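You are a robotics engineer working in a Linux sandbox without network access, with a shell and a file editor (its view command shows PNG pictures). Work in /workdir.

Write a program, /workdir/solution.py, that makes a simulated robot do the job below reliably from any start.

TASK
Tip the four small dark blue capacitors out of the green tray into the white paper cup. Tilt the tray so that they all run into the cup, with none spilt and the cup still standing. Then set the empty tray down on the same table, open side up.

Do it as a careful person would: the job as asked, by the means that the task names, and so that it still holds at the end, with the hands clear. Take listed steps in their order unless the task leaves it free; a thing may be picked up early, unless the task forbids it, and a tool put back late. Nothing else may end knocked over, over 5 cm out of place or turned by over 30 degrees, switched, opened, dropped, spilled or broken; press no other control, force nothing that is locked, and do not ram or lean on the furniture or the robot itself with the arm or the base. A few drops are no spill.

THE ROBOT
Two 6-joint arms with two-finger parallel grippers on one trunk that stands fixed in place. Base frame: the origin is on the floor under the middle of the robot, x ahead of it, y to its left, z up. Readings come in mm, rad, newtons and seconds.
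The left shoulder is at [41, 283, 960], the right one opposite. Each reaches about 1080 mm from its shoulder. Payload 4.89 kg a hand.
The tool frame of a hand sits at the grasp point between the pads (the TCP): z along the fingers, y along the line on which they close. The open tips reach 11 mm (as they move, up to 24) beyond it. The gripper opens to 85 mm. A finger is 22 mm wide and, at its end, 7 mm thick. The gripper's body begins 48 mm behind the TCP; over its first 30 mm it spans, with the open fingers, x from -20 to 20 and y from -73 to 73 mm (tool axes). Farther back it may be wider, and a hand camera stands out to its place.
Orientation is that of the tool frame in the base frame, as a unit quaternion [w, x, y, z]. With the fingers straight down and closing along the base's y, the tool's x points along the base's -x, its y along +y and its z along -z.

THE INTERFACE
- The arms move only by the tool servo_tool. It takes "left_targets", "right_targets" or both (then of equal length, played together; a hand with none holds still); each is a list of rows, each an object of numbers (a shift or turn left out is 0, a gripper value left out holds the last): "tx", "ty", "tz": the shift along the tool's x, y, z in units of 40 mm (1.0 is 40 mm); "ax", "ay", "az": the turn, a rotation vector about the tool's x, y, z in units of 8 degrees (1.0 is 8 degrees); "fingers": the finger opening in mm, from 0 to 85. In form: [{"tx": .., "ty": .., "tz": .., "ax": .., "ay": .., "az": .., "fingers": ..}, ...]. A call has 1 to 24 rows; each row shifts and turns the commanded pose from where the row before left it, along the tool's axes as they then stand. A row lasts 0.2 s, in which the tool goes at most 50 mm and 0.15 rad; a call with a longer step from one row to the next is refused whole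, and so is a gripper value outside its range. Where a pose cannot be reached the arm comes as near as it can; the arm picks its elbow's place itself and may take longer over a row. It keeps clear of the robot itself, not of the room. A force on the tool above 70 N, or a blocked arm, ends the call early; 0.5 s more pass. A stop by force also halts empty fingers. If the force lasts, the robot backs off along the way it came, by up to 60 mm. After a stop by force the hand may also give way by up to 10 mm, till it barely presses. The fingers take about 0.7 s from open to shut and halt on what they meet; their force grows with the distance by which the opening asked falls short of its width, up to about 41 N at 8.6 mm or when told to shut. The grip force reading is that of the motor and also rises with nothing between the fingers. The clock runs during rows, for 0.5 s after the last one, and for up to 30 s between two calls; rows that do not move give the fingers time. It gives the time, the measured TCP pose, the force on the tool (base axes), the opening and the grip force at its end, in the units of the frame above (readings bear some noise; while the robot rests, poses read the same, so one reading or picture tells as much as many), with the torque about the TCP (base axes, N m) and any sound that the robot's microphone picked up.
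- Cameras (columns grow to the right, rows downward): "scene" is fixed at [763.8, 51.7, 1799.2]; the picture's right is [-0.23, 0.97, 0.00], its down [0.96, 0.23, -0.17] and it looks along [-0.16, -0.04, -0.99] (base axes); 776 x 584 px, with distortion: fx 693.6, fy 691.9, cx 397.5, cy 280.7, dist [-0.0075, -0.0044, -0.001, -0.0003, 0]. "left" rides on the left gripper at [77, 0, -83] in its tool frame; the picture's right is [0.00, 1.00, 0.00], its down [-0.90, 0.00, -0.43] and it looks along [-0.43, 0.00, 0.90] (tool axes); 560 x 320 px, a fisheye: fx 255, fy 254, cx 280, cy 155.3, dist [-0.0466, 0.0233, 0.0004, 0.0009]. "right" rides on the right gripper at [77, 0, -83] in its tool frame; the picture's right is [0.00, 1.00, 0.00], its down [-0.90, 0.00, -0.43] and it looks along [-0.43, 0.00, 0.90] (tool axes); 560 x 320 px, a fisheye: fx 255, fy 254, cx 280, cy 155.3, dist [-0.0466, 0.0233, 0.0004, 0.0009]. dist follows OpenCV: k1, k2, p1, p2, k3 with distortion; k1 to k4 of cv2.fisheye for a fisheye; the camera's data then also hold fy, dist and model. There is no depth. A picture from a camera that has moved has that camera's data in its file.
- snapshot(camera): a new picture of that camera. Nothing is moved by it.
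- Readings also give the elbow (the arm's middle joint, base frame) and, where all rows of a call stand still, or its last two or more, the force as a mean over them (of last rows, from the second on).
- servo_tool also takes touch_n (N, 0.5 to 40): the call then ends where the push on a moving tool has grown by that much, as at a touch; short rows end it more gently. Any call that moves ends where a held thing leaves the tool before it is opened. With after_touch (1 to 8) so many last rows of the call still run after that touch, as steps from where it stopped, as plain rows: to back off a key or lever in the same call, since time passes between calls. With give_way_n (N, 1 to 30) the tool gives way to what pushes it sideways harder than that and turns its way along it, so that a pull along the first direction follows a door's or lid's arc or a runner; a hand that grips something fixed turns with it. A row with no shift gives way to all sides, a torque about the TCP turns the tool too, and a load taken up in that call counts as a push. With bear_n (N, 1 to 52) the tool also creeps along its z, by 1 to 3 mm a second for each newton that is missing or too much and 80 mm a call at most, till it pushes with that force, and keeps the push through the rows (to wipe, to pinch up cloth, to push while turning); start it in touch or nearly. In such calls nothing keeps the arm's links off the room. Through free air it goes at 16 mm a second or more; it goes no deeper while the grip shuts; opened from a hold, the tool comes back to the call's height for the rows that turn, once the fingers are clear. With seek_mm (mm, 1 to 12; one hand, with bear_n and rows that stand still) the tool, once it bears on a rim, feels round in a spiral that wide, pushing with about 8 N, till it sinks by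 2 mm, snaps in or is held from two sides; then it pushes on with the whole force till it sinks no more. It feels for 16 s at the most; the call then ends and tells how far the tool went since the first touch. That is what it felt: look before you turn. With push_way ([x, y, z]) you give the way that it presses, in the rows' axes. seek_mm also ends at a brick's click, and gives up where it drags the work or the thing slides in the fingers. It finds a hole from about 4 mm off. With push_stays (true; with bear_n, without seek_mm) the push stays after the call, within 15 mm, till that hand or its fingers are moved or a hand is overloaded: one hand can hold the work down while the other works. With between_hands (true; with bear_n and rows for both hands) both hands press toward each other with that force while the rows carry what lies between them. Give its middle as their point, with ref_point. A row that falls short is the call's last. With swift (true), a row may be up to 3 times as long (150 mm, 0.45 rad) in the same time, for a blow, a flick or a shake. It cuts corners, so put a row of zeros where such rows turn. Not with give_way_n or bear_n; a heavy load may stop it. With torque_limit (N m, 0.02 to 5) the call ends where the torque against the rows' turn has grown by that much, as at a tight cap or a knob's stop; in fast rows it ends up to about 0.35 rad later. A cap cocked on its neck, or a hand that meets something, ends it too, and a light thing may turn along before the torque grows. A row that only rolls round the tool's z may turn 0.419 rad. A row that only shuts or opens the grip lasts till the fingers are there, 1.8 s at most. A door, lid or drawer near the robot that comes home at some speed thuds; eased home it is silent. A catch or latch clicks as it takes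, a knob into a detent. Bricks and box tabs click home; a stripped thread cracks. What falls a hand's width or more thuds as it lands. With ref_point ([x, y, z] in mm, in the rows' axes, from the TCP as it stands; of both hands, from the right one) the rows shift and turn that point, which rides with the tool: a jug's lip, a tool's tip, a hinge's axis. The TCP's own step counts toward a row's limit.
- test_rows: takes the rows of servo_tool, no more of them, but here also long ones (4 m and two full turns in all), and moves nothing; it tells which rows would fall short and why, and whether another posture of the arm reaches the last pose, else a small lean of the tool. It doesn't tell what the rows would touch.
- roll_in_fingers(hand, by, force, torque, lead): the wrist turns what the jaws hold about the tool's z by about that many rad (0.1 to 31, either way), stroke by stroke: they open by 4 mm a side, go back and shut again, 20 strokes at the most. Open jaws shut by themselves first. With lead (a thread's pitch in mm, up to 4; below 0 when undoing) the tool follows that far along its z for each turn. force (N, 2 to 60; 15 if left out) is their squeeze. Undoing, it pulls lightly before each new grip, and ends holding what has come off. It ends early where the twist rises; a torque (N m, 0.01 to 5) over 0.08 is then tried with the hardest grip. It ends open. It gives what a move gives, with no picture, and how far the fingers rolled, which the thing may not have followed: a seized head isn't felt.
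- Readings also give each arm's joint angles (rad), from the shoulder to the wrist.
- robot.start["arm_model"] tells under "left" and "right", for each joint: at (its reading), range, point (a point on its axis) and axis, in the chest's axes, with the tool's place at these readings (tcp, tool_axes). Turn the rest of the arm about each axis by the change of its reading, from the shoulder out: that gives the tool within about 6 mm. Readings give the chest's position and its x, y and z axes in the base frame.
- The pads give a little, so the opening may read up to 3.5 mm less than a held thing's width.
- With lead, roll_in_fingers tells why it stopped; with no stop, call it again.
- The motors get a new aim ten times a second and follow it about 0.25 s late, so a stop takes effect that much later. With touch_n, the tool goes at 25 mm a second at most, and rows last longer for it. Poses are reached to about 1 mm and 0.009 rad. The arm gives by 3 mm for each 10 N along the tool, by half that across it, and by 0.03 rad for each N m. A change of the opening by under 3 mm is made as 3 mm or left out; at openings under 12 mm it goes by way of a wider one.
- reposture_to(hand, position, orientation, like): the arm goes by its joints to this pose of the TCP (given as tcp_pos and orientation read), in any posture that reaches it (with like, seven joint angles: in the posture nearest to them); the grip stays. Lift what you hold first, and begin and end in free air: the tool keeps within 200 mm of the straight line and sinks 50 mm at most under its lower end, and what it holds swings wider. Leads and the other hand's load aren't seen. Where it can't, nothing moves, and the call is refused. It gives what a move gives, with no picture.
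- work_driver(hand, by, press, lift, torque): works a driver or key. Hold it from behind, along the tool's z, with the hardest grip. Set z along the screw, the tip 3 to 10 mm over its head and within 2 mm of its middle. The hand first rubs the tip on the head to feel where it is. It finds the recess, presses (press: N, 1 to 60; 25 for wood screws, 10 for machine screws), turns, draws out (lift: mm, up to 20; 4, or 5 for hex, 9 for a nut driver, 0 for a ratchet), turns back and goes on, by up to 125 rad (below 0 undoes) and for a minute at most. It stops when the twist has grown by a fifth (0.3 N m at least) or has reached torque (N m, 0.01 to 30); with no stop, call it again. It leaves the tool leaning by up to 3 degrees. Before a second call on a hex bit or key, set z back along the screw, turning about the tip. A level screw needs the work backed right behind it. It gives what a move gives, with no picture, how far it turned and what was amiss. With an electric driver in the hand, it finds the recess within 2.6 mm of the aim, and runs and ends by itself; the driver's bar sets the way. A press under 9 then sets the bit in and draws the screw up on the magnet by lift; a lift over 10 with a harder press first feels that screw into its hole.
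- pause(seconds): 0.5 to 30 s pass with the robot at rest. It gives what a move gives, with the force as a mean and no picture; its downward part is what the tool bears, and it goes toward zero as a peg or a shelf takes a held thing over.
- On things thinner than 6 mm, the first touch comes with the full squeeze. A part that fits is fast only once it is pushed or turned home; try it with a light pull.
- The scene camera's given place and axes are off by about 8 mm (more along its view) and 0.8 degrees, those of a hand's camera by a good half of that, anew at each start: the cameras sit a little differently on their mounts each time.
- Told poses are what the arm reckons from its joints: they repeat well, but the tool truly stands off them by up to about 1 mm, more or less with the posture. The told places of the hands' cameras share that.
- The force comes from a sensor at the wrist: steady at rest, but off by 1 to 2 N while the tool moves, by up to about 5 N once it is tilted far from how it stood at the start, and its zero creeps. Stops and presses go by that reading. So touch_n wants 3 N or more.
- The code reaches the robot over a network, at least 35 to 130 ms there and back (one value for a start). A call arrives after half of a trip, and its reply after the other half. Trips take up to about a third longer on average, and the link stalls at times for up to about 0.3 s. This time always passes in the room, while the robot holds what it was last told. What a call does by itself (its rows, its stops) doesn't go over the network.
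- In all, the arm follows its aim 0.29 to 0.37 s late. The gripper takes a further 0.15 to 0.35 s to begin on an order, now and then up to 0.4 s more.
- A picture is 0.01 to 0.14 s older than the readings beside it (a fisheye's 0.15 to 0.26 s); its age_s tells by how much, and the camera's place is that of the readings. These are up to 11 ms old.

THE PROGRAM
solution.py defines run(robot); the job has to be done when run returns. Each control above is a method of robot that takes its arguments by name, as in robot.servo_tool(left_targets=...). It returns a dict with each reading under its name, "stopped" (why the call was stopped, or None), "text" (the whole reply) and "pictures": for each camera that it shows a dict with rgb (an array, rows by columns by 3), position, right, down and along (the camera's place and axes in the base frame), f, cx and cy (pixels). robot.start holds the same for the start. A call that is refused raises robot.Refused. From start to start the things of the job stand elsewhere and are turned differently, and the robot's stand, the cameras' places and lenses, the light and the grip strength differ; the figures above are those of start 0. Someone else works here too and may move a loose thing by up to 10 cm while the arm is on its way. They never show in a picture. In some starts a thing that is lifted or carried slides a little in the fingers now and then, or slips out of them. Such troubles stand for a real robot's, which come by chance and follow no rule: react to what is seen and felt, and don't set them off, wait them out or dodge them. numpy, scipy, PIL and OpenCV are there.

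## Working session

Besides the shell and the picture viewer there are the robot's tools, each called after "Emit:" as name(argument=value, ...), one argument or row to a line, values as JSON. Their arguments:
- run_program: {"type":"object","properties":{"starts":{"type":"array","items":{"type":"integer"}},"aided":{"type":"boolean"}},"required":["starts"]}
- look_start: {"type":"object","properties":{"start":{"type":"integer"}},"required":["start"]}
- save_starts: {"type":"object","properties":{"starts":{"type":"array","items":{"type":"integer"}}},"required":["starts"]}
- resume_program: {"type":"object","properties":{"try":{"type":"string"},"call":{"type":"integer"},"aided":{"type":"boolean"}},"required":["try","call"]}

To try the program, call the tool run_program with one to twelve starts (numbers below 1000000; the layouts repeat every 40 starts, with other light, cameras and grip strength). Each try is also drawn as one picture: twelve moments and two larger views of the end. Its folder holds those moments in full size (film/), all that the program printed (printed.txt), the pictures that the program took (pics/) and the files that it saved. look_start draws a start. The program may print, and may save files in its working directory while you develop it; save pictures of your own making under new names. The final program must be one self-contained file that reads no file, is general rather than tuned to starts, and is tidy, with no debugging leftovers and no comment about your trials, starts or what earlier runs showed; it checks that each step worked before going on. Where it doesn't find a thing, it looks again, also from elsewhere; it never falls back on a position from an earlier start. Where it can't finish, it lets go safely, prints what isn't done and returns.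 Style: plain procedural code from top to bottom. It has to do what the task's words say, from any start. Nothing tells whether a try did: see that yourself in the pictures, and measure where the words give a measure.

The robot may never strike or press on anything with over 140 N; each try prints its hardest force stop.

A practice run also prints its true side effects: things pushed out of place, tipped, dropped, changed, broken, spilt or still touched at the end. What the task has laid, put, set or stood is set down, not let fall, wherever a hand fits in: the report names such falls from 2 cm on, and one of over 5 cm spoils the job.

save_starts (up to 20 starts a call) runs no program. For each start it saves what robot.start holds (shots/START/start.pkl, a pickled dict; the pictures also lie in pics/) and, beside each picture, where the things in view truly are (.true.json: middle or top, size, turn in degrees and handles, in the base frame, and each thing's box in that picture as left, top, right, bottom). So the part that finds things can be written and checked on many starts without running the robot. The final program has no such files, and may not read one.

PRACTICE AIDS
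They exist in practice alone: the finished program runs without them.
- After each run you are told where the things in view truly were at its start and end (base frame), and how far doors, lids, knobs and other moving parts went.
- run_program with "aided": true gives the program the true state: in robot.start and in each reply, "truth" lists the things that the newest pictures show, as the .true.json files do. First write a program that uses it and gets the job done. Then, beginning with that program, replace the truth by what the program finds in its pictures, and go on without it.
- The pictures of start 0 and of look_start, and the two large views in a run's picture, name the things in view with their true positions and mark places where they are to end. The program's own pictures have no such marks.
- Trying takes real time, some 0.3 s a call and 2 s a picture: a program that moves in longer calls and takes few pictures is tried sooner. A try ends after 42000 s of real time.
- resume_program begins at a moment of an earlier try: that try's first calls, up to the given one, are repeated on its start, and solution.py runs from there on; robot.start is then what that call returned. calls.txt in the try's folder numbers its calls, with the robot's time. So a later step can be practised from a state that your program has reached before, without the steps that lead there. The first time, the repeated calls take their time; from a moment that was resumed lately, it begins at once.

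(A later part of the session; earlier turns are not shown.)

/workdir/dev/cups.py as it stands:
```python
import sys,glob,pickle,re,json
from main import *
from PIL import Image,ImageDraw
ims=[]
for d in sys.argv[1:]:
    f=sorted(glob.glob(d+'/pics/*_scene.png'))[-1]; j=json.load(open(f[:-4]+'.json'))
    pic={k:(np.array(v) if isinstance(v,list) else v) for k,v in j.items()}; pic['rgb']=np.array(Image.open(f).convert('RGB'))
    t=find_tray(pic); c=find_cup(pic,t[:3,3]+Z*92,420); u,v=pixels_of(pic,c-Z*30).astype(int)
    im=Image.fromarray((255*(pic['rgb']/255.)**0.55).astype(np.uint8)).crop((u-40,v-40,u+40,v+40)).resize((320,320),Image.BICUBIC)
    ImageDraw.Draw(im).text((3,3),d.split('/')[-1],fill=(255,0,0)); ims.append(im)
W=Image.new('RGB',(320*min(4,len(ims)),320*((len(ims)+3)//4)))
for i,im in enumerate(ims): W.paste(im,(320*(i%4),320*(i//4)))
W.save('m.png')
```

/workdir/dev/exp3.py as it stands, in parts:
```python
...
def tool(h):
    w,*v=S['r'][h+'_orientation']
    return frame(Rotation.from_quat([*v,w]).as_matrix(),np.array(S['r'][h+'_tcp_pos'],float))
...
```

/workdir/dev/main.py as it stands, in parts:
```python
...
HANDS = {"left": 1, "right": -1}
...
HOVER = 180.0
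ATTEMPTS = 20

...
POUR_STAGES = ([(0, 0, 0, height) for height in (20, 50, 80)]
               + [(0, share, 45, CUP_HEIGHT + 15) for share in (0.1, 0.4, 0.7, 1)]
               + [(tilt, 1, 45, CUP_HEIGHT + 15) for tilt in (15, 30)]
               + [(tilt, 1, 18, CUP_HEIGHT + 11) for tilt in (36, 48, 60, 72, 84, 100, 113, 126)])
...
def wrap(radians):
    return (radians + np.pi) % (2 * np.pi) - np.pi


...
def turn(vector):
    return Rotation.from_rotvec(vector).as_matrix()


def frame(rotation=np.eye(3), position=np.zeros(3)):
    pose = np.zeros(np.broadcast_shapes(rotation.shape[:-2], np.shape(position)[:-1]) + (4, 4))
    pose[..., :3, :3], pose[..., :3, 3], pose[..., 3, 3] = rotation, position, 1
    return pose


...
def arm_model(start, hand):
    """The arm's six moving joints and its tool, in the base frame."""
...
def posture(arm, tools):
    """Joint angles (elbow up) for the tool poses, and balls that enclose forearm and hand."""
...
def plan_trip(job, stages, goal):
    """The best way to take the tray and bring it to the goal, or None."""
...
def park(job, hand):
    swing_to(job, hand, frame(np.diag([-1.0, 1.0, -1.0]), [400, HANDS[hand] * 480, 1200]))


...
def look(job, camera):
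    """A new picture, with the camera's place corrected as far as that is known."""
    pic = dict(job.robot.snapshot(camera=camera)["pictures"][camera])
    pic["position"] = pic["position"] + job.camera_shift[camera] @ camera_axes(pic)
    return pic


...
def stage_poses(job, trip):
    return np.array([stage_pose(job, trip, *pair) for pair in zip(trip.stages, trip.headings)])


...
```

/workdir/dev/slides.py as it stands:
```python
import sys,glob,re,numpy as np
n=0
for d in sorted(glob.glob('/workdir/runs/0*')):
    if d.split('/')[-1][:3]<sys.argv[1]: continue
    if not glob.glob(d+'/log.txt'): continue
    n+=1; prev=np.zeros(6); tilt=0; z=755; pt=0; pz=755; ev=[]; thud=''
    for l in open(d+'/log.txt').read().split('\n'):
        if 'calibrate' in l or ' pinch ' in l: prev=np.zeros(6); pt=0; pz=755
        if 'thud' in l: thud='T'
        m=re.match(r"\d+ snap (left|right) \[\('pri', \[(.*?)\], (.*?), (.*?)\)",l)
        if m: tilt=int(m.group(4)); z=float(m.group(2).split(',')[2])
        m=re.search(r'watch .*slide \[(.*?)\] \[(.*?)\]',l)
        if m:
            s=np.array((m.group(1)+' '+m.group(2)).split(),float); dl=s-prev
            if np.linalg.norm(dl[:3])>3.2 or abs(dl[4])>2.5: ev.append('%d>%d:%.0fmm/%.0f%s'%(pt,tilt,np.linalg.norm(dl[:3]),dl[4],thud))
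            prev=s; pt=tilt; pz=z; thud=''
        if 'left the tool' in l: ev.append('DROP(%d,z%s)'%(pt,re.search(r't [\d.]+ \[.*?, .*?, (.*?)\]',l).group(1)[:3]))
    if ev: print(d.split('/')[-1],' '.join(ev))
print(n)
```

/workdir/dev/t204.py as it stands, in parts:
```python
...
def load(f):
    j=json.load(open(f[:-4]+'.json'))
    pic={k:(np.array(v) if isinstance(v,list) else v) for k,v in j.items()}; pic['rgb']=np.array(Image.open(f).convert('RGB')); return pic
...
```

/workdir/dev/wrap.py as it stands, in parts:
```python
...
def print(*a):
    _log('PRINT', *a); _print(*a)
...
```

```bash
cd /workdir/dev && python3 -c "import mujoco; print(mujoco.__version__)"; cat > ev_layouts.py <<'E'
import pickle,sys,importlib
m=importlib.import_module(sys.argv[1]); globals().update(vars(m))
np.set_printoptions(suppress=True,linewidth=220,precision=1)
st=pickle.load(open('/workdir/shots/8/start.pkl','rb'))
arms={h:arm_model(st,h) for h in HANDS}
for x in (710,760,810,860):
  for y in (20,70,120,170,220):
    job=SimpleNamespace(arms=arms,missed=[],load=np.zeros((0,3)),table=740.,cup=np.array([x+19,y-221,832.]))
    job.tray=job.home=frame(turn(Z*np.pi/2),[x,y,740.])
    t=plan_trip(job,POUR_STAGES,job.cup); P=stage_poses(job,t); j=posture(arms[t.hand],P@t.tool)[0]
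    print(x,y,t.hand[0],t.tool[:2,3],'%.1f'%t.cost,'bend %.2f'%j[:,2].min(),'at cup',(P[8,:2,3]-[x,y]).round(),np.degrees(wrap(t.headings)).round().astype(int))
E
python3 ev_layouts.py main_v1 & python3 ev_layouts.py main > l2.txt; wait; echo; cat l2.txt
```

```text
3.10.0
710 20 l [ 0.  63.5] 0.5 bend 0.83 at cup [101. -96.] [ -90  -90  -90  -90  -90  -90  -83  -83  -83  -83  -90  -98 -105 -113 -113 -113 -113]
710 70 l [ 0.  63.5] 0.4 bend 0.87 at cup [ 117. -108.] [ -90  -90  -90  -90  -90  -90  -90  -90  -90  -90  -98 -105 -105 -105 -105 -105 -105]
710 120 l [ 0.  63.5] 0.4 bend 0.99 at cup [ 117. -108.] [ -90  -90  -90  -90  -90  -90  -90  -90  -90  -90  -98 -105 -105 -105 -105 -105 -105]
710 170 l [ 0.  63.5] 0.4 bend 1.07 at cup [ 117. -108.] [-90 -90 -90 -90 -90 -90 -90 -90 -90 -90 -98 -98 -98 -98 -98 -98 -98]
710 220 l [ 0.  63.5] 0.3 bend 1.14 at cup [ 117. -108.] [-90 -90 -90 -90 -90 -90 -90 -90 -90 -90 -98 -98 -98 -98 -98 -98 -98]
760 20 r [ 0.  78.5] 0.5 bend 1.25 at cup [ -9. -75.] [  0   0  -8  -8  -8  -8 -15 -23 -30 -38 -45 -52 -60 -67 -67 -67 -67]
760 70 r [ 0.  78.5] 0.5 bend 1.12 at cup [ -9. -75.] [  0   0  -8  -8  -8  -8 -15 -23 -30 -38 -45 -52 -60 -67 -67 -67 -67]
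760 120 l [ 0.  63.5] 0.4 bend 0.89 at cup [101. -96.] [-90 -90 -90 -90 -90 -90 -90 -83 -83 -83 -90 -98 -98 -98 -98 -98 -98]
760 170 l [ 0.  63.5] 0.4 bend 0.82 at cup [ 117. -108.] [-90 -90 -90 -90 -90 -90 -90 -90 -90 -90 -98 -98 -98 -98 -98 -98 -98]
760 220 l [ 0.  63.5] 0.4 bend 0.91 at cup [ 117. -108.] [-90 -90 -90 -90 -90 -90 -90 -90 -90 -90 -90 -98 -98 -98 -98 -98 -98]
810 20 r [ 0.  78.5] 0.6 bend 1.07 at cup [ -9. -75.] [  0   0  -8  -8  -8  -8 -15 -23 -30 -38 -45 -52 -60 -67 -67 -67 -67]
810 70 r [ 0.  78.5] 0.5 bend 0.92 at cup [ -9. -75.] [  0   0  -8  -8  -8  -8 -15 -23 -30 -38 -45 -52 -60 -67 -67 -67 -67]
810 120 l [ 0.  63.5] 0.6 bend 0.76 at cup [ 66. -79.] [ -90  -90  -90  -90  -90  -90  -83  -75  -68  -68  -75  -83  -90 -105 -105 -105 -105]
810 170 l [ 0.  63.5] 0.4 bend 0.86 at cup [ 84. -87.] [-90 -90 -90 -90 -90 -90 -83 -75 -75 -75 -83 -90 -98 -98 -98 -98 -98]
810 220 l [ 0.  63.5] 0.4 bend 0.94 at cup [ 84. -87.] [-90 -90 -90 -83 -75 -75 -75 -75 -75 -75 -83 -90 -90 -90 -90 -90 -90]
860 20 r [ 0.  78.5] 0.8 bend 0.86 at cup [ -9. -75.] [  0   0  -8  -8  -8  -8 -15 -23 -30 -38 -45 -52 -60 -67 -67 -67 -67]
860 70 r [ 0.  78.5] 0.9 bend 0.75 at cup [-28. -79.] [  0   7   7   7   7   0  -8 -15 -23 -30 -38 -45 -52 -60 -60 -60 -60]
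860 120 l [ 0.  63.5] 2.3 bend 0.47 at cup [ 28. -72.] [ -90  -90  -90  -83  -75  -68  -60  -53  -53  -53  -53  -68  -90 -113 -113 -113 -113]
860 170 l [ 0.  63.5] 1.2 bend 0.66 at cup [ 47. -75.] [ -90  -90  -90  -83  -75  -75  -68  -60  -60  -60  -68  -75  -90 -105 -105 -105 -105]
860 220 l [ 0.  63.5] 0.8 bend 0.78 at cup [ 66. -79.] [-90 -90 -90 -90 -83 -83 -75 -68 -68 -68 -75 -83 -90 -98 -98 -98 -98]

710 20 r [ 0.  78.5] 0.5 bend 1.37 at cup [ 10. -72.] [  0   0   0   0  -8 -15 -23 -30 -38 -45 -52 -60 -67 -67 -67 -67 -67]
710 70 l [ 0.  63.5] 0.5 bend 0.87 at cup [ 117. -108.] [ -90  -83  -83  -83  -83  -83  -83  -83  -90  -90  -98 -105 -105 -105 -105 -105 -105]
710 120 r [ 0.  78.5] 0.5 bend 1.11 at cup [ 10. -72.] [  0   0   0   0  -8 -15 -23 -30 -38 -38 -45 -52 -60 -60 -60 -60 -60]
710 170 l [ 0.  63.5] 0.5 bend 0.88 at cup [ 117. -108.] [-90 -90 -90 -90 -90 -90 -90 -90 -90 -90 -98 -98 -98 -98 -98 -98 -98]
710 220 l [ 0.  63.5] 0.4 bend 0.93 at cup [ 117. -108.] [-90 -90 -90 -90 -90 -90 -90 -90 -90 -90 -98 -98 -98 -98 -98 -98 -98]
760 20 r [ 0.  78.5] 0.5 bend 1.20 at cup [ 10. -72.] [  0  -8  -8  -8 -15 -23 -23 -30 -38 -45 -52 -60 -67 -67 -67 -67 -67]
760 70 r [ 0.  78.5] 0.5 bend 1.07 at cup [ 10. -72.] [  0   0   0   0  -8 -15 -23 -30 -38 -45 -52 -60 -67 -67 -67 -67 -67]
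760 120 r [ 0.  78.5] 0.5 bend 0.92 at cup [ 10. -72.] [  0   0   0   0  -8 -15 -23 -30 -38 -38 -45 -52 -60 -60 -60 -60 -60]
760 170 l [ 0.  63.5] 0.5 bend 0.91 at cup [101. -96.] [-90 -83 -75 -75 -75 -75 -75 -83 -83 -83 -90 -98 -98 -98 -98 -98 -98]
760 220 l [ 0.  63.5] 0.5 bend 0.89 at cup [ 117. -108.] [-90 -90 -90 -90 -90 -83 -83 -83 -90 -90 -90 -98 -98 -98 -98 -98 -98]
810 20 r [ 0.  78.5] 0.6 bend 0.99 at cup [ 10. -72.] [  0  -8  -8  -8 -15 -23 -23 -30 -38 -45 -52 -60 -67 -67 -67 -67 -67]
810 70 r [ 0.  78.5] 0.5 bend 0.93 at cup [ -9. -75.] [  0   0   0  -8 -15 -23 -23 -23 -30 -38 -45 -52 -60 -67 -67 -67 -67]
810 120 l [ 0.  63.5] 0.7 bend 0.76 at cup [ 66. -79.] [ -90  -83  -75  -68  -68  -68  -68  -68  -68  -68  -75  -83  -90 -105 -105 -105 -105]
810 170 l [ 0.  63.5] 0.5 bend 0.86 at cup [ 84. -87.] [-90 -83 -75 -68 -68 -68 -68 -68 -75 -75 -83 -90 -98 -98 -98 -98 -98]
810 220 l [ 0.  63.5] 0.5 bend 0.94 at cup [ 84. -87.] [-90 -83 -75 -68 -68 -68 -68 -68 -75 -75 -83 -90 -90 -90 -90 -90 -90]
860 20 r [ 0.  78.5] 0.8 bend 0.84 at cup [ -9. -75.] [  0  -8  -8  -8 -15 -23 -23 -23 -30 -38 -45 -52 -60 -67 -67 -67 -67]
860 70 r [ 0.  78.5] 0.9 bend 0.75 at cup [-28. -79.] [  0   0   0   0  -8 -15 -15 -15 -23 -30 -38 -45 -52 -60 -60 -60 -60]
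860 120 l [ 0.  63.5] 2.4 bend 0.47 at cup [ 28. -72.] [ -90  -83  -75  -68  -60  -53  -53  -53  -53  -53  -53  -68  -90 -113 -113 -113 -113]
860 170 l [ 0.  63.5] 1.2 bend 0.66 at cup [ 47. -75.] [ -90  -83  -75  -68  -60  -60  -60  -60  -60  -60  -68  -75  -90 -105 -105 -105 -105]
860 220 l [ 0.  63.5] 0.9 bend 0.78 at cup [ 66. -79.] [-90 -83 -75 -68 -60 -60 -60 -60 -68 -68 -75 -83 -90 -98 -98 -98 -98]
```

```bash
cd /workdir && cat dev/main.py dev/wrap.py > solution.py; cat dev/short.py | head -30
```

```text
import sys,re
for d in sys.argv[1:]:
    print('==',d)
    for l in open(d+'/log.txt').read().split('\n'):
        m=re.match(r"(\d+) snap (\w+) (.*)",l)
        if m:
            t=re.findall(r"\('(\w+)', \[(.*?)\], (.*?), (.*?)\)",m.group(3))
            print(m.group(1),m.group(2)[0],' '.join(f"{n}[{c.replace('.0','').replace(', ',' ')}|{y.replace('.0','')},{ti}]" for n,c,y,ti in t if n=='pri' or m.group(2)=='scene'),end=' ')
            continue
        if l.startswith('    watch'): print('slide',l.split('slide')[1]); continue
        if 'left the tool' in l or 'thud' in l or 'REFUSED' in l or ('stopped' in l and 'changed by' not in l): print('\n  !',re.sub(r' F \[.*?\]','',l)[:130]); continue
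        if l.startswith('PRINT') or l.startswith('    plan') or l.startswith('    pinch') or l.startswith('    survey'): print('\n  ',l.strip()[:100])
```

Emit:
run_program(
  starts=[1,25,26,46,82,84,87,95,96,129,137,160],
  aided=true,
)

```text
start 1: the program ran to its end; ended at 68 s after 37 calls; force stops 0; side effects: none; picture: runs/022_start1/film.png
truly, at the start (base frame, mm): print tray middle [810.0, 170.0, 755.0], turned -90.0 degrees; paper cup middle [829.0, -51.0, 786.0], turned 177.0 degrees; capacitor middle [810.0, 150.0, 755.0], turned 180.0 degrees; capacitor middle [810.0, 190.0, 755.0], turned 180.0 degrees; capacitor middle [830.0, 170.0, 755.0], turned 180.0 degrees; capacitor middle [790.0, 170.0, 755.0], turned 180.0 degrees; third wall-side table top top [1045.0, 584.0, 740.0], turned -89.0 degrees
truly, at the end (base frame, mm): print tray middle [815.0, 173.0, 755.0], turned -90.0 degrees; paper cup middle [823.0, -54.0, 786.0], turned 174.0 degrees; capacitor middle [828.0, -72.0, 768.0], turned -109.0 degrees; capacitor middle [830.0, -44.0, 752.0], turned 137.0 degrees; capacitor middle [830.0, -62.0, 752.0], turned 103.0 degrees; capacitor middle [806.0, -54.0, 757.0], turned 109.0 degrees; third wall-side table top top [1045.0, 584.0, 740.0], turned -89.0 degrees
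truly, parts that move: laptop lid turns from 0 (shut) to 135 (open) degrees: 108 at the start, 108 to 108 on the way, 108 at the end
Done.

start 25: the program ran to its end; ended at 115 s after 63 calls; force stops 0; side effects: none; picture: runs/022_start25/film.png
truly, at the start (base frame, mm): print tray middle [710.0, 20.0, 755.0], turned -90.0 degrees; paper cup middle [729.0, -201.0, 786.0], turned 177.0 degrees; capacitor middle [710.0, 0.0, 755.0], turned 180.0 degrees; capacitor middle [710.0, 40.0, 755.0], turned 180.0 degrees; capacitor middle [730.0, 20.0, 755.0], turned 180.0 degrees; capacitor middle [690.0, 20.0, 755.0], turned 180.0 degrees; third wall-side table top top [945.0, 434.0, 740.0], turned -89.0 degrees
truly, at the end (base frame, mm): print tray middle [709.0, 18.0, 755.0], turned -90.0 degrees; paper cup middle [728.0, -205.0, 786.0], turned 180.0 degrees; capacitor middle [712.0, -209.0, 757.0], turned -171.0 degrees; capacitor middle [725.0, -199.0, 757.0], turned -138.0 degrees; capacitor middle [722.0, -220.0, 759.0], turned 144.0 degrees; capacitor middle [739.0, -203.0, 752.0], turned -33.0 degrees; third wall-side table top top [945.0, 434.0, 740.0], turned -89.0 degrees
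truly, parts that move: laptop lid turns from 0 (shut) to 135 (open) degrees: 108 at the start, 108 to 108 on the way, 108 at the end
Putting the tray down: the tray has slid too far in the fingers.
Done.

start 26: the program ran to its end; ended at 65 s after 36 calls; force stops 0; side effects: none; picture: runs/022_start26/film.png
truly, at the start (base frame, mm): print tray middle [710.0, 20.0, 755.0], turned -90.0 degrees; paper cup middle [729.0, -200.0, 786.0], turned 177.0 degrees; capacitor middle [710.0, 0.0, 755.0], turned -180.0 degrees; capacitor middle [710.0, 40.0, 755.0], turned -180.0 degrees; capacitor middle [730.0, 20.0, 755.0], turned -180.0 degrees; capacitor middle [690.0, 20.0, 755.0], turned -180.0 degrees; third wall-side table top top [945.0, 434.0, 740.0], turned -89.0 degrees
truly, at the end (base frame, mm): print tray middle [713.0, 19.0, 755.0], turned -90.0 degrees; paper cup middle [725.0, -202.0, 786.0], turned 178.0 degrees; capacitor middle [716.0, -215.0, 757.0], turned 92.0 degrees; capacitor middle [709.0, -198.0, 757.0], turned 74.0 degrees; capacitor middle [736.0, -213.0, 752.0], turned -43.0 degrees; capacitor middle [736.0, -195.0, 752.0], turned -83.0 degrees; third wall-side table top top [945.0, 434.0, 740.0], turned -89.0 degrees
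truly, parts that move: laptop lid turns from 0 (shut) to 135 (open) degrees: 108 at the start, 108 to 108 on the way, 108 at the end
Done.

start 46: the program ran to its end; ended at 64 s after 37 calls; force stops 0; side effects: none; picture: runs/022_start46/film.png
truly, at the start (base frame, mm): print tray middle [760.0, 220.0, 755.0], turned -90.0 degrees; paper cup middle [779.0, 0.0, 786.0], turned 177.0 degrees; capacitor middle [760.0, 200.0, 755.0], turned -180.0 degrees; capacitor middle [760.0, 240.0, 755.0], turned -180.0 degrees; capacitor middle [780.0, 220.0, 755.0], turned -180.0 degrees; capacitor middle [740.0, 220.0, 755.0], turned -180.0 degrees; third wall-side table top top [995.0, 634.0, 740.0], turned -89.0 degrees
truly, at the end (base frame, mm): print tray middle [760.0, 222.0, 755.0], turned -90.0 degrees; paper cup middle [775.0, -2.0, 786.0], turned 179.0 degrees; capacitor middle [758.0, -12.0, 768.0], turned 72.0 degrees; capacitor middle [768.0, 9.0, 752.0], turned -88.0 degrees; capacitor middle [793.0, -1.0, 757.0], turned -165.0 degrees; capacitor middle [776.0, -6.0, 752.0], turned 113.0 degrees; third wall-side table top top [995.0, 634.0, 740.0], turned -89.0 degrees
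truly, parts that move: laptop lid turns from 0 (shut) to 135 (open) degrees: 108 at the start, 108 to 108 on the way, 108 at the end
Done.

start 82: the program ran to its end; ended at 97 s after 57 calls; force stops 0; side effects: none; picture: runs/022_start82/film.png
truly, at the start (base frame, mm): print tray middle [860.0, 120.0, 755.0], turned -90.0 degrees; paper cup middle [879.0, -101.0, 786.0], turned 177.0 degrees; capacitor middle [860.0, 100.0, 755.0], turned 180.0 degrees; capacitor middle [860.0, 140.0, 755.0], turned 180.0 degrees; capacitor middle [880.0, 120.0, 755.0], turned 180.0 degrees; capacitor middle [840.0, 120.0, 755.0], turned 180.0 degrees; third wall-side table top top [1095.0, 533.0, 740.0], turned -89.0 degrees
truly, at the end (base frame, mm): print tray middle [864.0, 117.0, 755.0], turned -90.0 degrees; paper cup middle [875.0, -102.0, 786.0], turned 176.0 degrees; capacitor middle [881.0, -90.0, 752.0], turned 42.0 degrees; capacitor middle [887.0, -110.0, 752.0], turned -40.0 degrees; third wall-side table top top [1095.0, 533.0, 740.0], turned -89.0 degrees
Putting the tray down: the tray has slid too far in the fingers.
Done.

start 84: the program ran to its end; ended at 96 s after 56 calls; force stops 0; side effects: none; picture: runs/022_start84/film.png
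truly, at the start (base frame, mm): print tray middle [860.0, 120.0, 755.0], turned -90.0 degrees; paper cup middle [879.0, -101.0, 786.0], turned 177.0 degrees; capacitor middle [860.0, 100.0, 755.0], turned 180.0 degrees; capacitor middle [860.0, 140.0, 755.0], turned 180.0 degrees; capacitor middle [880.0, 120.0, 755.0], turned 180.0 degrees; capacitor middle [840.0, 120.0, 755.0], turned 180.0 degrees; third wall-side table top top [1095.0, 533.0, 740.0], turned -89.0 degrees
truly, at the end (base frame, mm): print tray middle [862.0, 121.0, 755.0], turned -90.0 degrees; paper cup middle [882.0, -102.0, 786.0], turned 175.0 degrees; capacitor middle [864.0, -98.0, 757.0], turned 177.0 degrees; capacitor middle [881.0, -91.0, 752.0], turned -75.0 degrees; capacitor middle [878.0, -111.0, 757.0], turned 43.0 degrees; capacitor middle [895.0, -101.0, 752.0], turned 105.0 degrees; third wall-side table top top [1095.0, 533.0, 740.0], turned -89.0 degrees
Putting the tray down: the tray has slid too far in the fingers.
Done.

start 87: the program ran to its end; ended at 68 s after 37 calls; force stops 0; side effects: none; picture: runs/022_start87/film.png
truly, at the start (base frame, mm): print tray middle [860.0, 120.0, 755.0], turned -90.0 degrees; paper cup middle [879.0, -101.0, 786.0], turned 177.0 degrees; capacitor middle [860.0, 100.0, 755.0], turned 180.0 degrees; capacitor middle [860.0, 140.0, 755.0], turned 180.0 degrees; capacitor middle [880.0, 120.0, 755.0], turned 180.0 degrees; capacitor middle [840.0, 120.0, 755.0], turned 180.0 degrees; third wall-side table top top [1095.0, 533.0, 740.0], turned -89.0 degrees
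truly, at the end (base frame, mm): print tray middle [860.0, 119.0, 755.0], turned -90.0 degrees; paper cup middle [876.0, -102.0, 786.0], turned 176.0 degrees; capacitor middle [885.0, -116.0, 757.0], turned 78.0 degrees; capacitor middle [869.0, -88.0, 752.0], turned -69.0 degrees; capacitor middle [888.0, -98.0, 752.0], turned -24.0 degrees; capacitor middle [866.0, -105.0, 757.0], turned 115.0 degrees; third wall-side table top top [1095.0, 533.0, 740.0], turned -89.0 degrees
Done.

start 95: the program ran to its end; ended at 66 s after 37 calls; force stops 0; side effects: none; picture: runs/022_start95/film.png
truly, at the start (base frame, mm): print tray middle [760.0, 220.0, 755.0], turned -90.0 degrees; paper cup middle [779.0, 0.0, 786.0], turned 177.0 degrees; capacitor middle [760.0, 200.0, 755.0], turned -180.0 degrees; capacitor middle [760.0, 240.0, 755.0], turned -180.0 degrees; capacitor middle [780.0, 220.0, 755.0], turned -180.0 degrees; capacitor middle [740.0, 220.0, 755.0], turned -180.0 degrees; third wall-side table top top [995.0, 634.0, 740.0], turned -89.0 degrees
truly, at the end (base frame, mm): print tray middle [761.0, 221.0, 755.0], turned -90.0 degrees; paper cup middle [772.0, -3.0, 786.0], turned 178.0 degrees; capacitor middle [770.0, -15.0, 757.0], turned 49.0 degrees; capacitor middle [772.0, 4.0, 753.0], turned 121.0 degrees; capacitor middle [786.0, -14.0, 757.0], turned 158.0 degrees; capacitor middle [754.0, -2.0, 757.0], turned 107.0 degrees; third wall-side table top top [995.0, 634.0, 740.0], turned -89.0 degrees
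truly, parts that move: laptop lid turns from 0 (shut) to 135 (open) degrees: 108 at the start, 108 to 108 on the way, 108 at the end
Done.

start 96: the program ran to its end; ended at 66 s after 37 calls; force stops 0; side effects: none; picture: runs/022_start96/film.png
truly, at the start (base frame, mm): print tray middle [710.0, 170.0, 755.0], turned -90.0 degrees; paper cup middle [729.0, -51.0, 786.0], turned 177.0 degrees; capacitor middle [710.0, 150.0, 755.0], turned 180.0 degrees; capacitor middle [710.0, 190.0, 755.0], turned 180.0 degrees; capacitor middle [730.0, 170.0, 755.0], turned 180.0 degrees; capacitor middle [690.0, 170.0, 755.0], turned 180.0 degrees; third wall-side table top top [945.0, 584.0, 740.0], turned -89.0 degrees
truly, at the end (base frame, mm): print tray middle [707.0, 181.0, 755.0], turned -90.0 degrees; paper cup middle [729.0, -55.0, 786.0], turned 179.0 degrees; capacitor middle [714.0, -60.0, 752.0], turned -161.0 degrees; capacitor middle [741.0, -55.0, 752.0], turned 138.0 degrees; capacitor middle [724.0, -68.0, 763.0], turned 106.0 degrees; capacitor middle [724.0, -44.0, 752.0], turned 18.0 degrees; third wall-side table top top [945.0, 584.0, 740.0], turned -89.0 degrees
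Done.

start 129: the program ran to its end; ended at 67 s after 37 calls; force stops 0; side effects: none; picture: runs/022_start129/film.png
truly, at the start (base frame, mm): print tray middle [710.0, 20.0, 755.0], turned -90.0 degrees; paper cup middle [729.0, -201.0, 786.0], turned 177.0 degrees; capacitor middle [710.0, 0.0, 755.0], turned 180.0 degrees; capacitor middle [710.0, 40.0, 755.0], turned 180.0 degrees; capacitor middle [730.0, 20.0, 755.0], turned 180.0 degrees; capacitor middle [690.0, 20.0, 755.0], turned 180.0 degrees; third wall-side table top top [945.0, 434.0, 740.0], turned -89.0 degrees
truly, at the end (base frame, mm): print tray middle [703.0, 24.0, 755.0], turned -90.0 degrees; paper cup middle [728.0, -201.0, 786.0], turned 179.0 degrees; capacitor middle [738.0, -208.0, 752.0], turned 19.0 degrees; capacitor middle [727.0, -218.0, 757.0], turned 73.0 degrees; capacitor middle [728.0, -186.0, 752.0], turned 88.0 degrees; capacitor middle [713.0, -203.0, 759.0], turned 97.0 degrees; third wall-side table top top [945.0, 434.0, 740.0], turned -89.0 degrees
truly, parts that move: laptop lid turns from 0 (shut) to 135 (open) degrees: 108 at the start, 108 to 108 on the way, 108 at the end
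Done.

start 137: the program ran to its end; ended at 66 s after 37 calls; force stops 0; side effects: none; picture: runs/022_start137/film.png
truly, at the start (base frame, mm): print tray middle [810.0, 70.0, 755.0], turned -90.0 degrees; paper cup middle [829.0, -150.0, 786.0], turned 177.0 degrees; capacitor middle [810.0, 50.0, 755.0], turned -180.0 degrees; capacitor middle [810.0, 90.0, 755.0], turned -180.0 degrees; capacitor middle [830.0, 70.0, 755.0], turned -180.0 degrees; capacitor middle [790.0, 70.0, 755.0], turned -180.0 degrees; third wall-side table top top [1045.0, 484.0, 740.0], turned -89.0 degrees
truly, at the end (base frame, mm): print tray middle [808.0, 67.0, 755.0], turned -90.0 degrees; paper cup middle [827.0, -154.0, 786.0], turned 178.0 degrees; capacitor middle [811.0, -160.0, 765.0], turned -154.0 degrees; capacitor middle [844.0, -150.0, 757.0], turned 120.0 degrees; capacitor middle [834.0, -168.0, 752.0], turned 113.0 degrees; capacitor middle [813.0, -150.0, 752.0], turned -16.0 degrees; third wall-side table top top [1045.0, 484.0, 740.0], turned -89.0 degrees
Done.

start 160: the program ran to its end; ended at 66 s after 37 calls; force stops 0; side effects: none; picture: runs/022_start160/film.png
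truly, at the start (base frame, mm): print tray middle [810.0, 220.0, 755.0], turned -90.0 degrees; paper cup middle [829.0, -1.0, 786.0], turned 177.0 degrees; capacitor middle [810.0, 200.0, 755.0], turned 180.0 degrees; capacitor middle [810.0, 240.0, 755.0], turned 180.0 degrees; capacitor middle [830.0, 220.0, 755.0], turned 180.0 degrees; capacitor middle [790.0, 220.0, 755.0], turned 180.0 degrees; third wall-side table top top [1045.0, 634.0, 740.0], turned -89.0 degrees
truly, at the end (base frame, mm): print tray middle [815.0, 220.0, 755.0], turned -90.0 degrees; paper cup middle [824.0, -5.0, 786.0], turned 179.0 degrees; capacitor middle [825.0, 6.0, 753.0], turned -33.0 degrees; capacitor middle [810.0, 6.0, 757.0], turned 69.0 degrees; capacitor middle [838.0, -12.0, 752.0], turned 150.0 degrees; capacitor middle [815.0, -15.0, 753.0], turned -110.0 degrees; third wall-side table top top [1045.0, 634.0, 740.0], turned -89.0 degrees
truly, parts that move: laptop lid turns from 0 (shut) to 135 (open) degrees: 108 at the start, 108 to 108 on the way, 108 at the end
Done.
```

```bash
cd /workdir && cp dev/main.py solution.py && cd dev && python3 slides.py 022; python3 cups.py ../runs/022_start82 ../runs/022_start84 ../runs/022_start25 ../runs/022_start26; grep "snap scene" ../runs/022_start82/log.txt | tail -1; cat > lastcaps.py <<'E'
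import sys,glob,pickle,numpy as np
for d in sys.argv[1:]:
    seen={}
    for f in sorted(glob.glob(d+'/p*.pkl')):
        r=pickle.load(open(f,'rb'))
        print(f[-14:],[[int(v) for v in t['centre']] for t in r.get('truth',[]) if t['name']=='capacitor'],[(t['tilt']) for t in r.get('truth',[]) if t['name']=='print tray'], sorted({t['name'] for t in r.get('truth',[])}-{'capacitor','print tray','paper cup'}))
E
python3 lastcaps.py ../runs/022_start82 | tail -9
```

```text
022_start1 127>3:4mm/-3
022_start129 127>1:5mm/-2
022_start137 0>28:5mm/-2
022_start160 126>5:10mm/-4
022_start25 2>27:7mm/-5 0>2:4mm/-2 30>82:2mm/-3 100>125:3mm/-1T
022_start26 0>5:4mm/-4 5>28:5mm/-2 28>81:3mm/-4 100>124:4mm/-1T 124>4:6mm/-3
022_start46 126>7:11mm/-8
022_start82 0>0:19mm/-0 29>80:10mm/-6 126>1:3mm/-1
022_start84 0>0:17mm/-0 126>7:4mm/-7 7>0:7mm/0
022_start87 30>83:4mm/-2 101>127:3mm/0T 127>1:7mm/-1
022_start95 127>2:1mm/-3
022_start96 83>98:4mm/-3 126>3:10mm/-3
12
57 snap scene [('pri', [864.0, 117.0, 755.0], -90.0, 0), ('pap', [875.0, -102.0, 786.0], 176.0, 0)] [[858, -106, 757], [881, -90, 752], [887, -110, 752], [867, -93, 753]]
p035_scene.pkl [[863, 93, 773], [862, 129, 773], [885, 111, 773], [843, 116, 773]] [0] ['laptop', 'third wall-side table top']
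/p037_left.pkl [[904, 27, 861], [882, 55, 861], [911, 55, 861], [875, 34, 861]] [0] ['laptop', 'third wall-side table top']
/p039_left.pkl [[891, -38, 864], [875, -20, 873], [900, -31, 869], [883, -29, 869]] [29] ['laptop', 'third wall-side table top']
/p042_left.pkl [[911, -91, 846], [908, -73, 863], [915, -99, 855], [910, -82, 855]] [80] ['mini camera', 'third wall-side table top']
/p044_left.pkl [[909, -90, 851], [900, -74, 868], [911, -98, 859], [905, -82, 860]] [100] ['third wall-side table top']
/p047_left.pkl [[858, -106, 757], [881, -90, 752], [887, -110, 752], [867, -93, 753]] [126] ['third wall-side table top']
/p050_left.pkl [[858, -106, 757], [881, -90, 752], [887, -110, 752], [867, -93, 753]] [1] ['laptop', 'third wall-side table top']
/p053_left.pkl [[858, -106, 757], [881, -90, 752], [887, -110, 752], [867, -93, 753]] [0] ['laptop', 'third wall-side table top']
p057_scene.pkl [[858, -106, 757], [881, -90, 752], [887, -110, 752], [867, -93, 753]] [0] ['third wall-side table top']
```

View /workdir/dev/m.png

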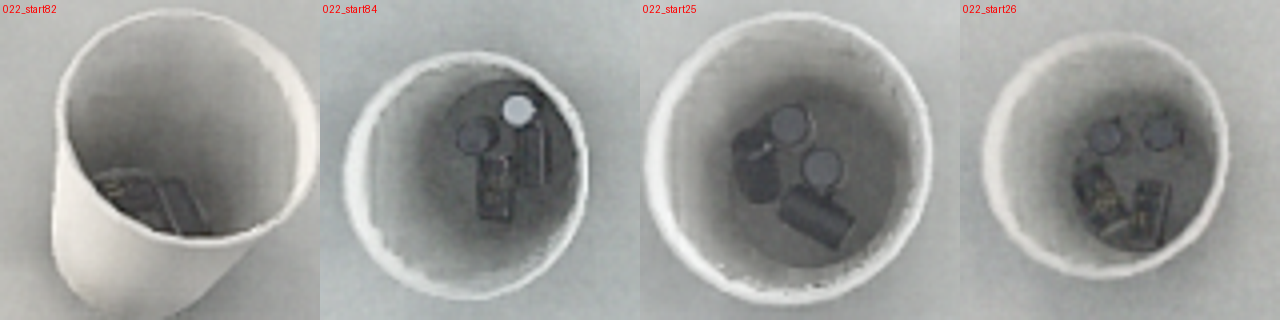

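```bash
cd /workdir && cat > dev/hack_26.py <<'E'

# ==== dev hack: the program's memory at that moment of try 020_start26 ====
_survey = survey
def survey(job):
    if job.home is None:
        job.home, job.table, job.table_felt, job.placed = frame(turn(Z * np.pi / 2), [713, 18, 739.5]), 739.5, True, False
        job.camera_shift['scene'] += [2.1, 15.1, 8.3]; job.camera_shift['left'] += [2.9, 0, -7.3]
        for hand in HANDS: park(job, hand)
        job.first_view = look(job, 'scene')
    return _survey(job)
E
cat dev/main.py dev/wrap.py dev/hack_26.py | sed 's/^ATTEMPTS = 20/ATTEMPTS = 11/' > solution.py; cd dev; python3 - <<'E'
import pickle,glob
r=pickle.load(open('../runs/022_start25/p006_right.pkl','rb'))
for t in r['truth']:
    if 'laptop' in t['name']: print(t)
E
```

```text
Traceback (most recent call last):
  File "<stdin>", line 2, in <module>
FileNotFoundError: [Errno 2] No such file or directory: '../runs/022_start25/p006_right.pkl'
```

Emit:
resume_program(
  try="020_start26",
  call=44,
  aided=true,
)

```text
start 26: the program ran to its end; ended at 331 s after 151 calls; force stops 0; side effects: none; picture: runs/023_start26/film.png
truly, at the start (base frame, mm): print tray middle [710.0, 20.0, 755.0], turned -90.0 degrees; paper cup middle [729.0, -200.0, 786.0], turned 177.0 degrees; capacitor middle [710.0, 0.0, 755.0], turned -180.0 degrees; capacitor middle [710.0, 40.0, 755.0], turned -180.0 degrees; capacitor middle [730.0, 20.0, 755.0], turned -180.0 degrees; capacitor middle [690.0, 20.0, 755.0], turned -180.0 degrees; third wall-side table top top [945.0, 434.0, 740.0], turned -89.0 degrees
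truly, at the end (base frame, mm): print tray middle [714.0, 20.0, 755.0], turned -90.0 degrees; paper cup middle [721.0, -204.0, 786.0], turned 177.0 degrees; capacitor middle [714.0, -219.0, 757.0], turned 28.0 degrees; capacitor middle [712.0, -197.0, 752.0], turned 3.0 degrees; capacitor middle [731.0, -196.0, 752.0], turned -38.0 degrees; capacitor middle [726.0, -214.0, 757.0], turned 73.0 degrees; third wall-side table top top [945.0, 434.0, 740.0], turned -89.0 degrees
truly, parts that move: laptop lid turns from 0 (shut) to 135 (open) degrees: 108 at the start, 108 to 108.2 on the way, 108.2 at the end
Looking again: the tray is not where it was seen before.
Looking again: the fingers did not shut on the tray's wall.
Looking again: the fingers did not shut on the tray's wall.
Looking again: the fingers did not shut on the tray's wall.
Looking again: the fingers did not shut on the tray's wall.
Looking again: a finger met something on its way down.
Done.
```

```bash
cd /workdir && cp dev/main.py solution.py && cut -c1-200 runs/023_start26/log.txt | grep -v "^[0-9]* repos" | grep -v "servo.*0\.[0-9]  $" | head -120; ls runs/023_start26/*.pkl | head -5
```

```text
1 snap scene [('pri', [923.0, 58.0, 764.0], -98.0, 6), ('pap', [729.0, -200.0, 786.0], 177.0, 0)] [[872, 89, 754], [867, 34, 753], [914, -11, 758], [869, 61, 753]]
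2 snap scene [('pri', [923.0, 58.0, 764.0], -98.0, 6), ('pap', [729.0, -200.0, 786.0], 177.0, 0)] [[872, 89, 754], [867, 34, 753], [914, -11, 758], [869, 61, 753]]
    find_tray None
4 snap left [('pri', [923.0, 58.0, 764.0], -98.0, 6), ('pap', [729.0, -200.0, 786.0], 177.0, 0)] 
    find_tray [924.5  61.5 749.7] [ 0.  -0.1 81.3]
    find_cup None
6 snap left [('pri', [923.0, 58.0, 764.0], -98.0, 6), ('pap', [729.0, -200.0, 786.0], 177.0, 0)] 
    find_cup None
8 snap left [('pri', [923.0, 58.0, 764.0], -98.0, 6), ('pap', [729.0, -200.0, 786.0], 177.0, 0)] 
    find_cup [ 728.7 -194.1  831.5]
    survey load 120 strays []
    plan_trip ('left', False, np.float64(2.9), array([-25. , -63.5,  30. ]), array([-99., -99., -99., -91., -91.]))
11 snap left [('pri', [923.0, 58.0, 764.0], -98.0, 6), ('pap', [729.0, -200.0, 786.0], 177.0, 0)] 
13 snap left [('pri', [923.0, 58.0, 764.0], -98.0, 6), ('pap', [729.0, -200.0, 786.0], 177.0, 0)] 
PRINT Looking again: the tray is not where it was seen before.
17 snap scene [('pri', [923.0, 58.0, 764.0], -98.0, 6), ('pap', [729.0, -200.0, 786.0], 177.0, 0)] [[872, 89, 754], [867, 34, 753], [914, -11, 758], [869, 61, 753]]
    find_tray None
19 snap left [('pri', [923.0, 58.0, 764.0], -98.0, 6), ('pap', [729.0, -200.0, 786.0], 177.0, 0)] 
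    find_tray [926.2  62.3 750.4] [ 0.  -0.1 81.5]
    find_cup None
21 snap left [('pri', [923.0, 58.0, 764.0], -98.0, 6), ('pap', [729.0, -200.0, 786.0], 177.0, 0)] 
    find_cup None
23 snap left [('pri', [923.0, 58.0, 764.0], -98.0, 6), ('pap', [729.0, -200.0, 786.0], 177.0, 0)] 
    find_cup [ 728.5 -197.1  831.5]
    survey load 125 strays []
    plan_trip ('left', False, np.float64(4.4), array([-25. , -63.5,  30. ]), array([-99., -99., -99., -91., -91.]))
26 snap left [('pri', [923.0, 58.0, 764.0], -98.0, 6), ('pap', [729.0, -200.0, 786.0], 177.0, 0)] 
28 snap left [('pri', [923.0, 58.0, 764.0], -98.0, 6), ('pap', [729.0, -200.0, 786.0], 177.0, 0)] 
    approach [922.6  54.5 739.5] [ -0.   -0.  -99.6]
30 servo left 21 t 114.7 [864.4, 89.5, 770.5] F [0.2, 1.8, 0.8] w 31.9 0.1  stopped in row 7 (left hand): the force on the tool changed by as much as was asked; the commanded pose now li
32 servo left 4 t 117.2 [864.6, 89.3, 775.7] F [-0.8, 1.6, 5.0] w 16.7 41.6  
PRINT Looking again: the fingers did not shut on the tray's wall.
36 snap scene [('pri', [918.0, 56.0, 764.0], -100.0, 6), ('pap', [729.0, -200.0, 786.0], 177.0, 0)] [[868, 87, 754], [858, 28, 752], [902, -13, 757], [863, 62, 753]]
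    find_tray None
38 snap left [('pri', [918.0, 56.0, 764.0], -100.0, 6), ('pap', [729.0, -200.0, 786.0], 177.0, 0)] 
    find_tray [920.8  59.4 749.8] [ 0.  -0.1 79.8]
    find_cup None
40 snap left [('pri', [918.0, 56.0, 764.0], -100.0, 6), ('pap', [729.0, -200.0, 786.0], 177.0, 0)] 
    find_cup None
42 snap left [('pri', [918.0, 56.0, 764.0], -100.0, 6), ('pap', [729.0, -200.0, 786.0], 177.0, 0)] 
    find_cup [ 729.8 -195.4  831.5]
    survey load 64 strays []
    plan_trip ('left', False, np.float64(0.4), array([  0. , -63.5,  30. ]), array([-100., -100., -100.,  -93.,  -93.]))
45 snap left [('pri', [918.0, 56.0, 764.0], -100.0, 6), ('pap', [729.0, -200.0, 786.0], 177.0, 0)] 
47 snap left [('pri', [918.0, 56.0, 764.0], -100.0, 6), ('pap', [729.0, -200.0, 786.0], 177.0, 0)] 
    approach [917.8  51.  739.5] [  -0.    -0.  -101.9]
49 servo left 21 t 146.9 [856.0, 64.1, 770.4] F [1.3, 1.3, 0.9] w 31.9 0.0  stopped in row 7 (left hand): the force on the tool changed by as much as was asked; the commanded pose now li
51 servo left 4 t 149.4 [855.8, 64.1, 775.2] F [-0.6, 1.9, 4.2] w 16.7 41.9  
PRINT Looking again: the fingers did not shut on the tray's wall.
55 snap scene [('pri', [913.0, 54.0, 764.0], -101.0, 6), ('pap', [729.0, -200.0, 786.0], 177.0, 0)] [[864, 86, 754], [853, 29, 752], [891, -13, 756], [859, 62, 753]]
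    find_tray None
57 snap left [('pri', [913.0, 54.0, 764.0], -101.0, 6), ('pap', [729.0, -200.0, 786.0], 177.0, 0)] 
    find_tray [915.5  57.9 749.4] [ 0.  -0.1 78.3]
    find_cup [ 732.1 -193.3  831.5]
    survey load 61 strays []
    plan_trip ('left', False, np.float64(2.0), array([  0. , -63.5,  30. ]), array([-102.,  -94.,  -87.,  -87.,  -87.]))
60 snap left [('pri', [913.0, 54.0, 764.0], -101.0, 6), ('pap', [729.0, -200.0, 786.0], 177.0, 0)] 
62 snap left [('pri', [913.0, 54.0, 764.0], -101.0, 6), ('pap', [729.0, -200.0, 786.0], 177.0, 0)] 
    approach [912.6  49.1 739.5] [  -0.    -0.  -103.5]
64 servo left 21 t 176.1 [851.3, 64.6, 770.2] F [0.5, 1.7, 0.7] w 31.9 0.1  stopped in row 8 (left hand): the force on the tool changed by as much as was asked; the commanded pose now li
66 servo left 4 t 178.8 [851.6, 63.2, 775.1] F [-0.6, 1.2, 4.0] w 16.5 41.7  
PRINT Looking again: the fingers did not shut on the tray's wall.
70 snap scene [('pri', [909.0, 52.0, 763.0], -104.0, 6), ('pap', [729.0, -200.0, 786.0], 177.0, 0)] [[860, 85, 754], [847, 30, 752], [881, -14, 755], [855, 62, 754]]
    find_tray None
72 snap left [('pri', [909.0, 52.0, 763.0], -104.0, 6), ('pap', [729.0, -200.0, 786.0], 177.0, 0)] 
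    find_tray [912.1  55.5 749.5] [ 0.  -0.1 76. ]
    find_cup [ 733.  -193.8  831.5]
    survey load 61 strays []
    plan_trip ('left', False, np.float64(2.9), array([ 25. , -63.5,  30. ]), array([-104.,  -97.,  -89.,  -89.,  -89.]))
75 snap left [('pri', [909.0, 52.0, 763.0], -104.0, 6), ('pap', [729.0, -200.0, 786.0], 177.0, 0)] 
77 snap left [('pri', [909.0, 52.0, 763.0], -104.0, 6), ('pap', [729.0, -200.0, 786.0], 177.0, 0)] 
    approach [908.3  45.6 739.5] [  -0.    -0.  -105.5]
79 servo left 21 t 205.2 [840.9, 38.5, 770.4] F [1.3, 1.4, 1.1] w 31.9 0.1  stopped in row 7 (left hand): the force on the tool changed by as much as was asked; the commanded pose now li
81 servo left 4 t 207.8 [840.8, 38.3, 775.1] F [0.1, 2.0, 3.9] w 16.1 41.5  
PRINT Looking again: the fingers did not shut on the tray's wall.
85 snap scene [('pri', [903.0, 52.0, 763.0], -105.0, 5), ('pap', [729.0, -200.0, 786.0], 177.0, 0)] [[856, 86, 754], [841, 30, 752], [866, -11, 754], [850, 63, 754]]
    find_tray [904.5  49.5 744.3] [ 0.   0.  75.1]
    find_cup [ 731.9 -199.2  831.5]
    survey load 683 strays []
    plan_trip ('right', False, np.float64(4.2), array([  0. , -63.5,  30. ]), array([75., 83., 90., 98., 90.]))
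88 snap right [('pri', [903.0, 52.0, 763.0], -105.0, 5), ('pap', [729.0, -200.0, 786.0], 177.0, 0)] 
90 snap right [('pri', [903.0, 52.0, 763.0], -105.0, 5), ('pap', [729.0, -200.0, 786.0], 177.0, 0)] 
    approach [905.   54.6 739.5] [ 0.   0.  76.4]
92 servo right 22 t 228.8 [966.0, 39.4, 779.8] F [-0.4, -1.4, 2.4] w 31.9 0.2  stopped in row 3 (right hand): the force on the tool changed by as much as was asked; the commanded pose now l
PRINT Looking again: a finger met something on its way down.
96 snap scene [('pri', [903.0, 52.0, 763.0], -105.0, 5), ('pap', [729.0, -200.0, 786.0], 177.0, 0)] [[856, 86, 754], [841, 30, 752], [866, -11, 754], [850, 63, 753]]
    find_tray [904.4  49.4 744.7] [ 0.   0.  75.1]
    find_cup [ 731.9 -199.2  831.5]
    survey load 687 strays []
    plan_trip ('right', False, np.float64(5.6), array([-25. , -63.5,  30. ]), array([75., 83., 90., 90., 90.]))
99 snap right [('pri', [903.0, 52.0, 763.0], -105.0, 5), ('pap', [729.0, -200.0, 786.0], 177.0, 0)] 
101 snap right [('pri', [903.0, 52.0, 763.0], -105.0, 5), ('pap', [729.0, -200.0, 786.0], 177.0, 0)] 
    approach [904.9  55.9 739.5] [ 0.   0.  75.8]
103 servo right 21 t 250.0 [960.0, 15.9, 778.2] F [-1.1, -0.5, 2.9] w 32.3 0.7  stopped in row 4 (right hand): the force on the tool changed by as much as was asked; the commanded pose now l
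105 servo right 4 t 252.6 [960.1, 15.7, 780.9] F [-0.8, -1.0, 1.9] w 2.9 36.9  
106 snap right [('pri', [903.0, 51.0, 768.0], -104.0, 3), ('pap', [729.0, -200.0, 786.0], 177.0, 0)] 
    calibrate table 739.5 scene [ 8.3 15.5  1.9] shift [-0.7  0.  -3.6] pinch [-21.7 -63.5  30. ]
107 servo right 4 t 254.1 [960.4, 19.2, 799.2] F [-0.9, -1.0, -1.3] w 2.9 36.8  
108 snap right [('pri', [904.0, 55.0, 786.0], -105.0, 2), ('pap', [729.0, -200.0, 786.0], 177.0, 0)] 
    watch centre [903.7  54.8 783.2] slide [ 2.5 -0.6  1.1] [ 0.4 -1.5 -0.2]
109 servo right 13 t 257.5 [777.3, -0.2, 801.9] F [0.5, -1.2, -0.8] w 2.9 36.6  
110 snap right [('pri', [714.0, 19.0, 787.0], -90.0, 1), ('pap', [729.0, -200.0, 786.0], 177.0, 0)] 
    watch centre [713.3  19.2 783.4] slide [ 2.3 -0.4  4.1] [ 0.1 -1.9 -0.4]
111 servo right 6 t 259.5 [777.0, -1.2, 780.9] F [-0.1, -1.7, 0.0] w 2.9 36.9  
112 servo right 20 t 261.5 [777.5, -2.0, 771.7] F [-0.8, -0.6, 1.4] w 2.9 36.7  stopped in row 7 (right hand): the force on the tool changed by as much as was asked; the commanded pose now l
113 snap right [('pri', [714.0, 18.0, 756.0], -90.0, 1), ('pap', [729.0, -200.0, 786.0], 177.0, 0)] 
    watch centre [713.8  17.3 753.2] slide [ 2.4 -0.1  3.9] [ 0.2 -1.6 -0.6]
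117 snap scene [('pri', [714.0, 18.0, 755.0], -90.0, 0), ('pap', [729.0, -200.0, 786.0], 177.0, 0)] [[659, 38, 751], [673, -20, 751], [687, -52, 750], [664, 3, 751]]
    find_tray [717.4  22.4 746.7] [-0.  0. 90.]
    find_cup [ 732.1 -193.8  831.5]
    survey load 743 strays []
    plan_trip ('right', True, np.float64(0.5), array([ 0. , 78.5, 30. ]), array([  0.,   0.,   0.,   0.,  -7., -15., -22., -30., -37., -45., -52., -60., -67., -67., -67., -67., -67.]))
120 snap right [('pri', [714.0, 18.0, 755.0], -90.0, 0), ('pap', [729.0, -200.0, 786.0], 177.0, 0)] 
122 snap right [('pri', [714.0, 18.0, 755.0], -90.0, 0), ('pap', [729.0, -200.0, 786.0], 177.0, 0)] 
    approach [709.3  20.4 739.5] [ 0.   0.  -0.4]
124 servo right 21 t 283.5 [710.1, 98.9, 767.3] F [-2.6, -0.6, 1.1] w 31.9 0.4  stopped in row 10 (right hand): the force on the tool changed by as much as was asked; the commanded pose now 
126 servo right 4 t 286.0 [710.1, 98.8, 770.0] F [-2.4, -0.2, -0.3] w 2.9 37.2  
127 snap right [('pri', [714.0, 20.0, 755.0], -90.0, 0), ('pap', [729.0, -200.0, 786.0], 177.0, 0)] 
    calibrate table 739.5 scene [ 8.4  9.3 10.8] shift [ 0.6  0.  -6. ] pinch [ 0.1 78.5 30. ]
128 servo right 4 t 287.6 [709.3, 99.3, 789.4] F [-3.2, -0.2, -1.4] w 2.9 37.1  
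runs/023_start26/p001_scene.pkl
runs/023_start26/p002_scene.pkl
runs/023_start26/p004_left.pkl
runs/023_start26/p006_left.pkl
runs/023_start26/p008_left.pkl
```

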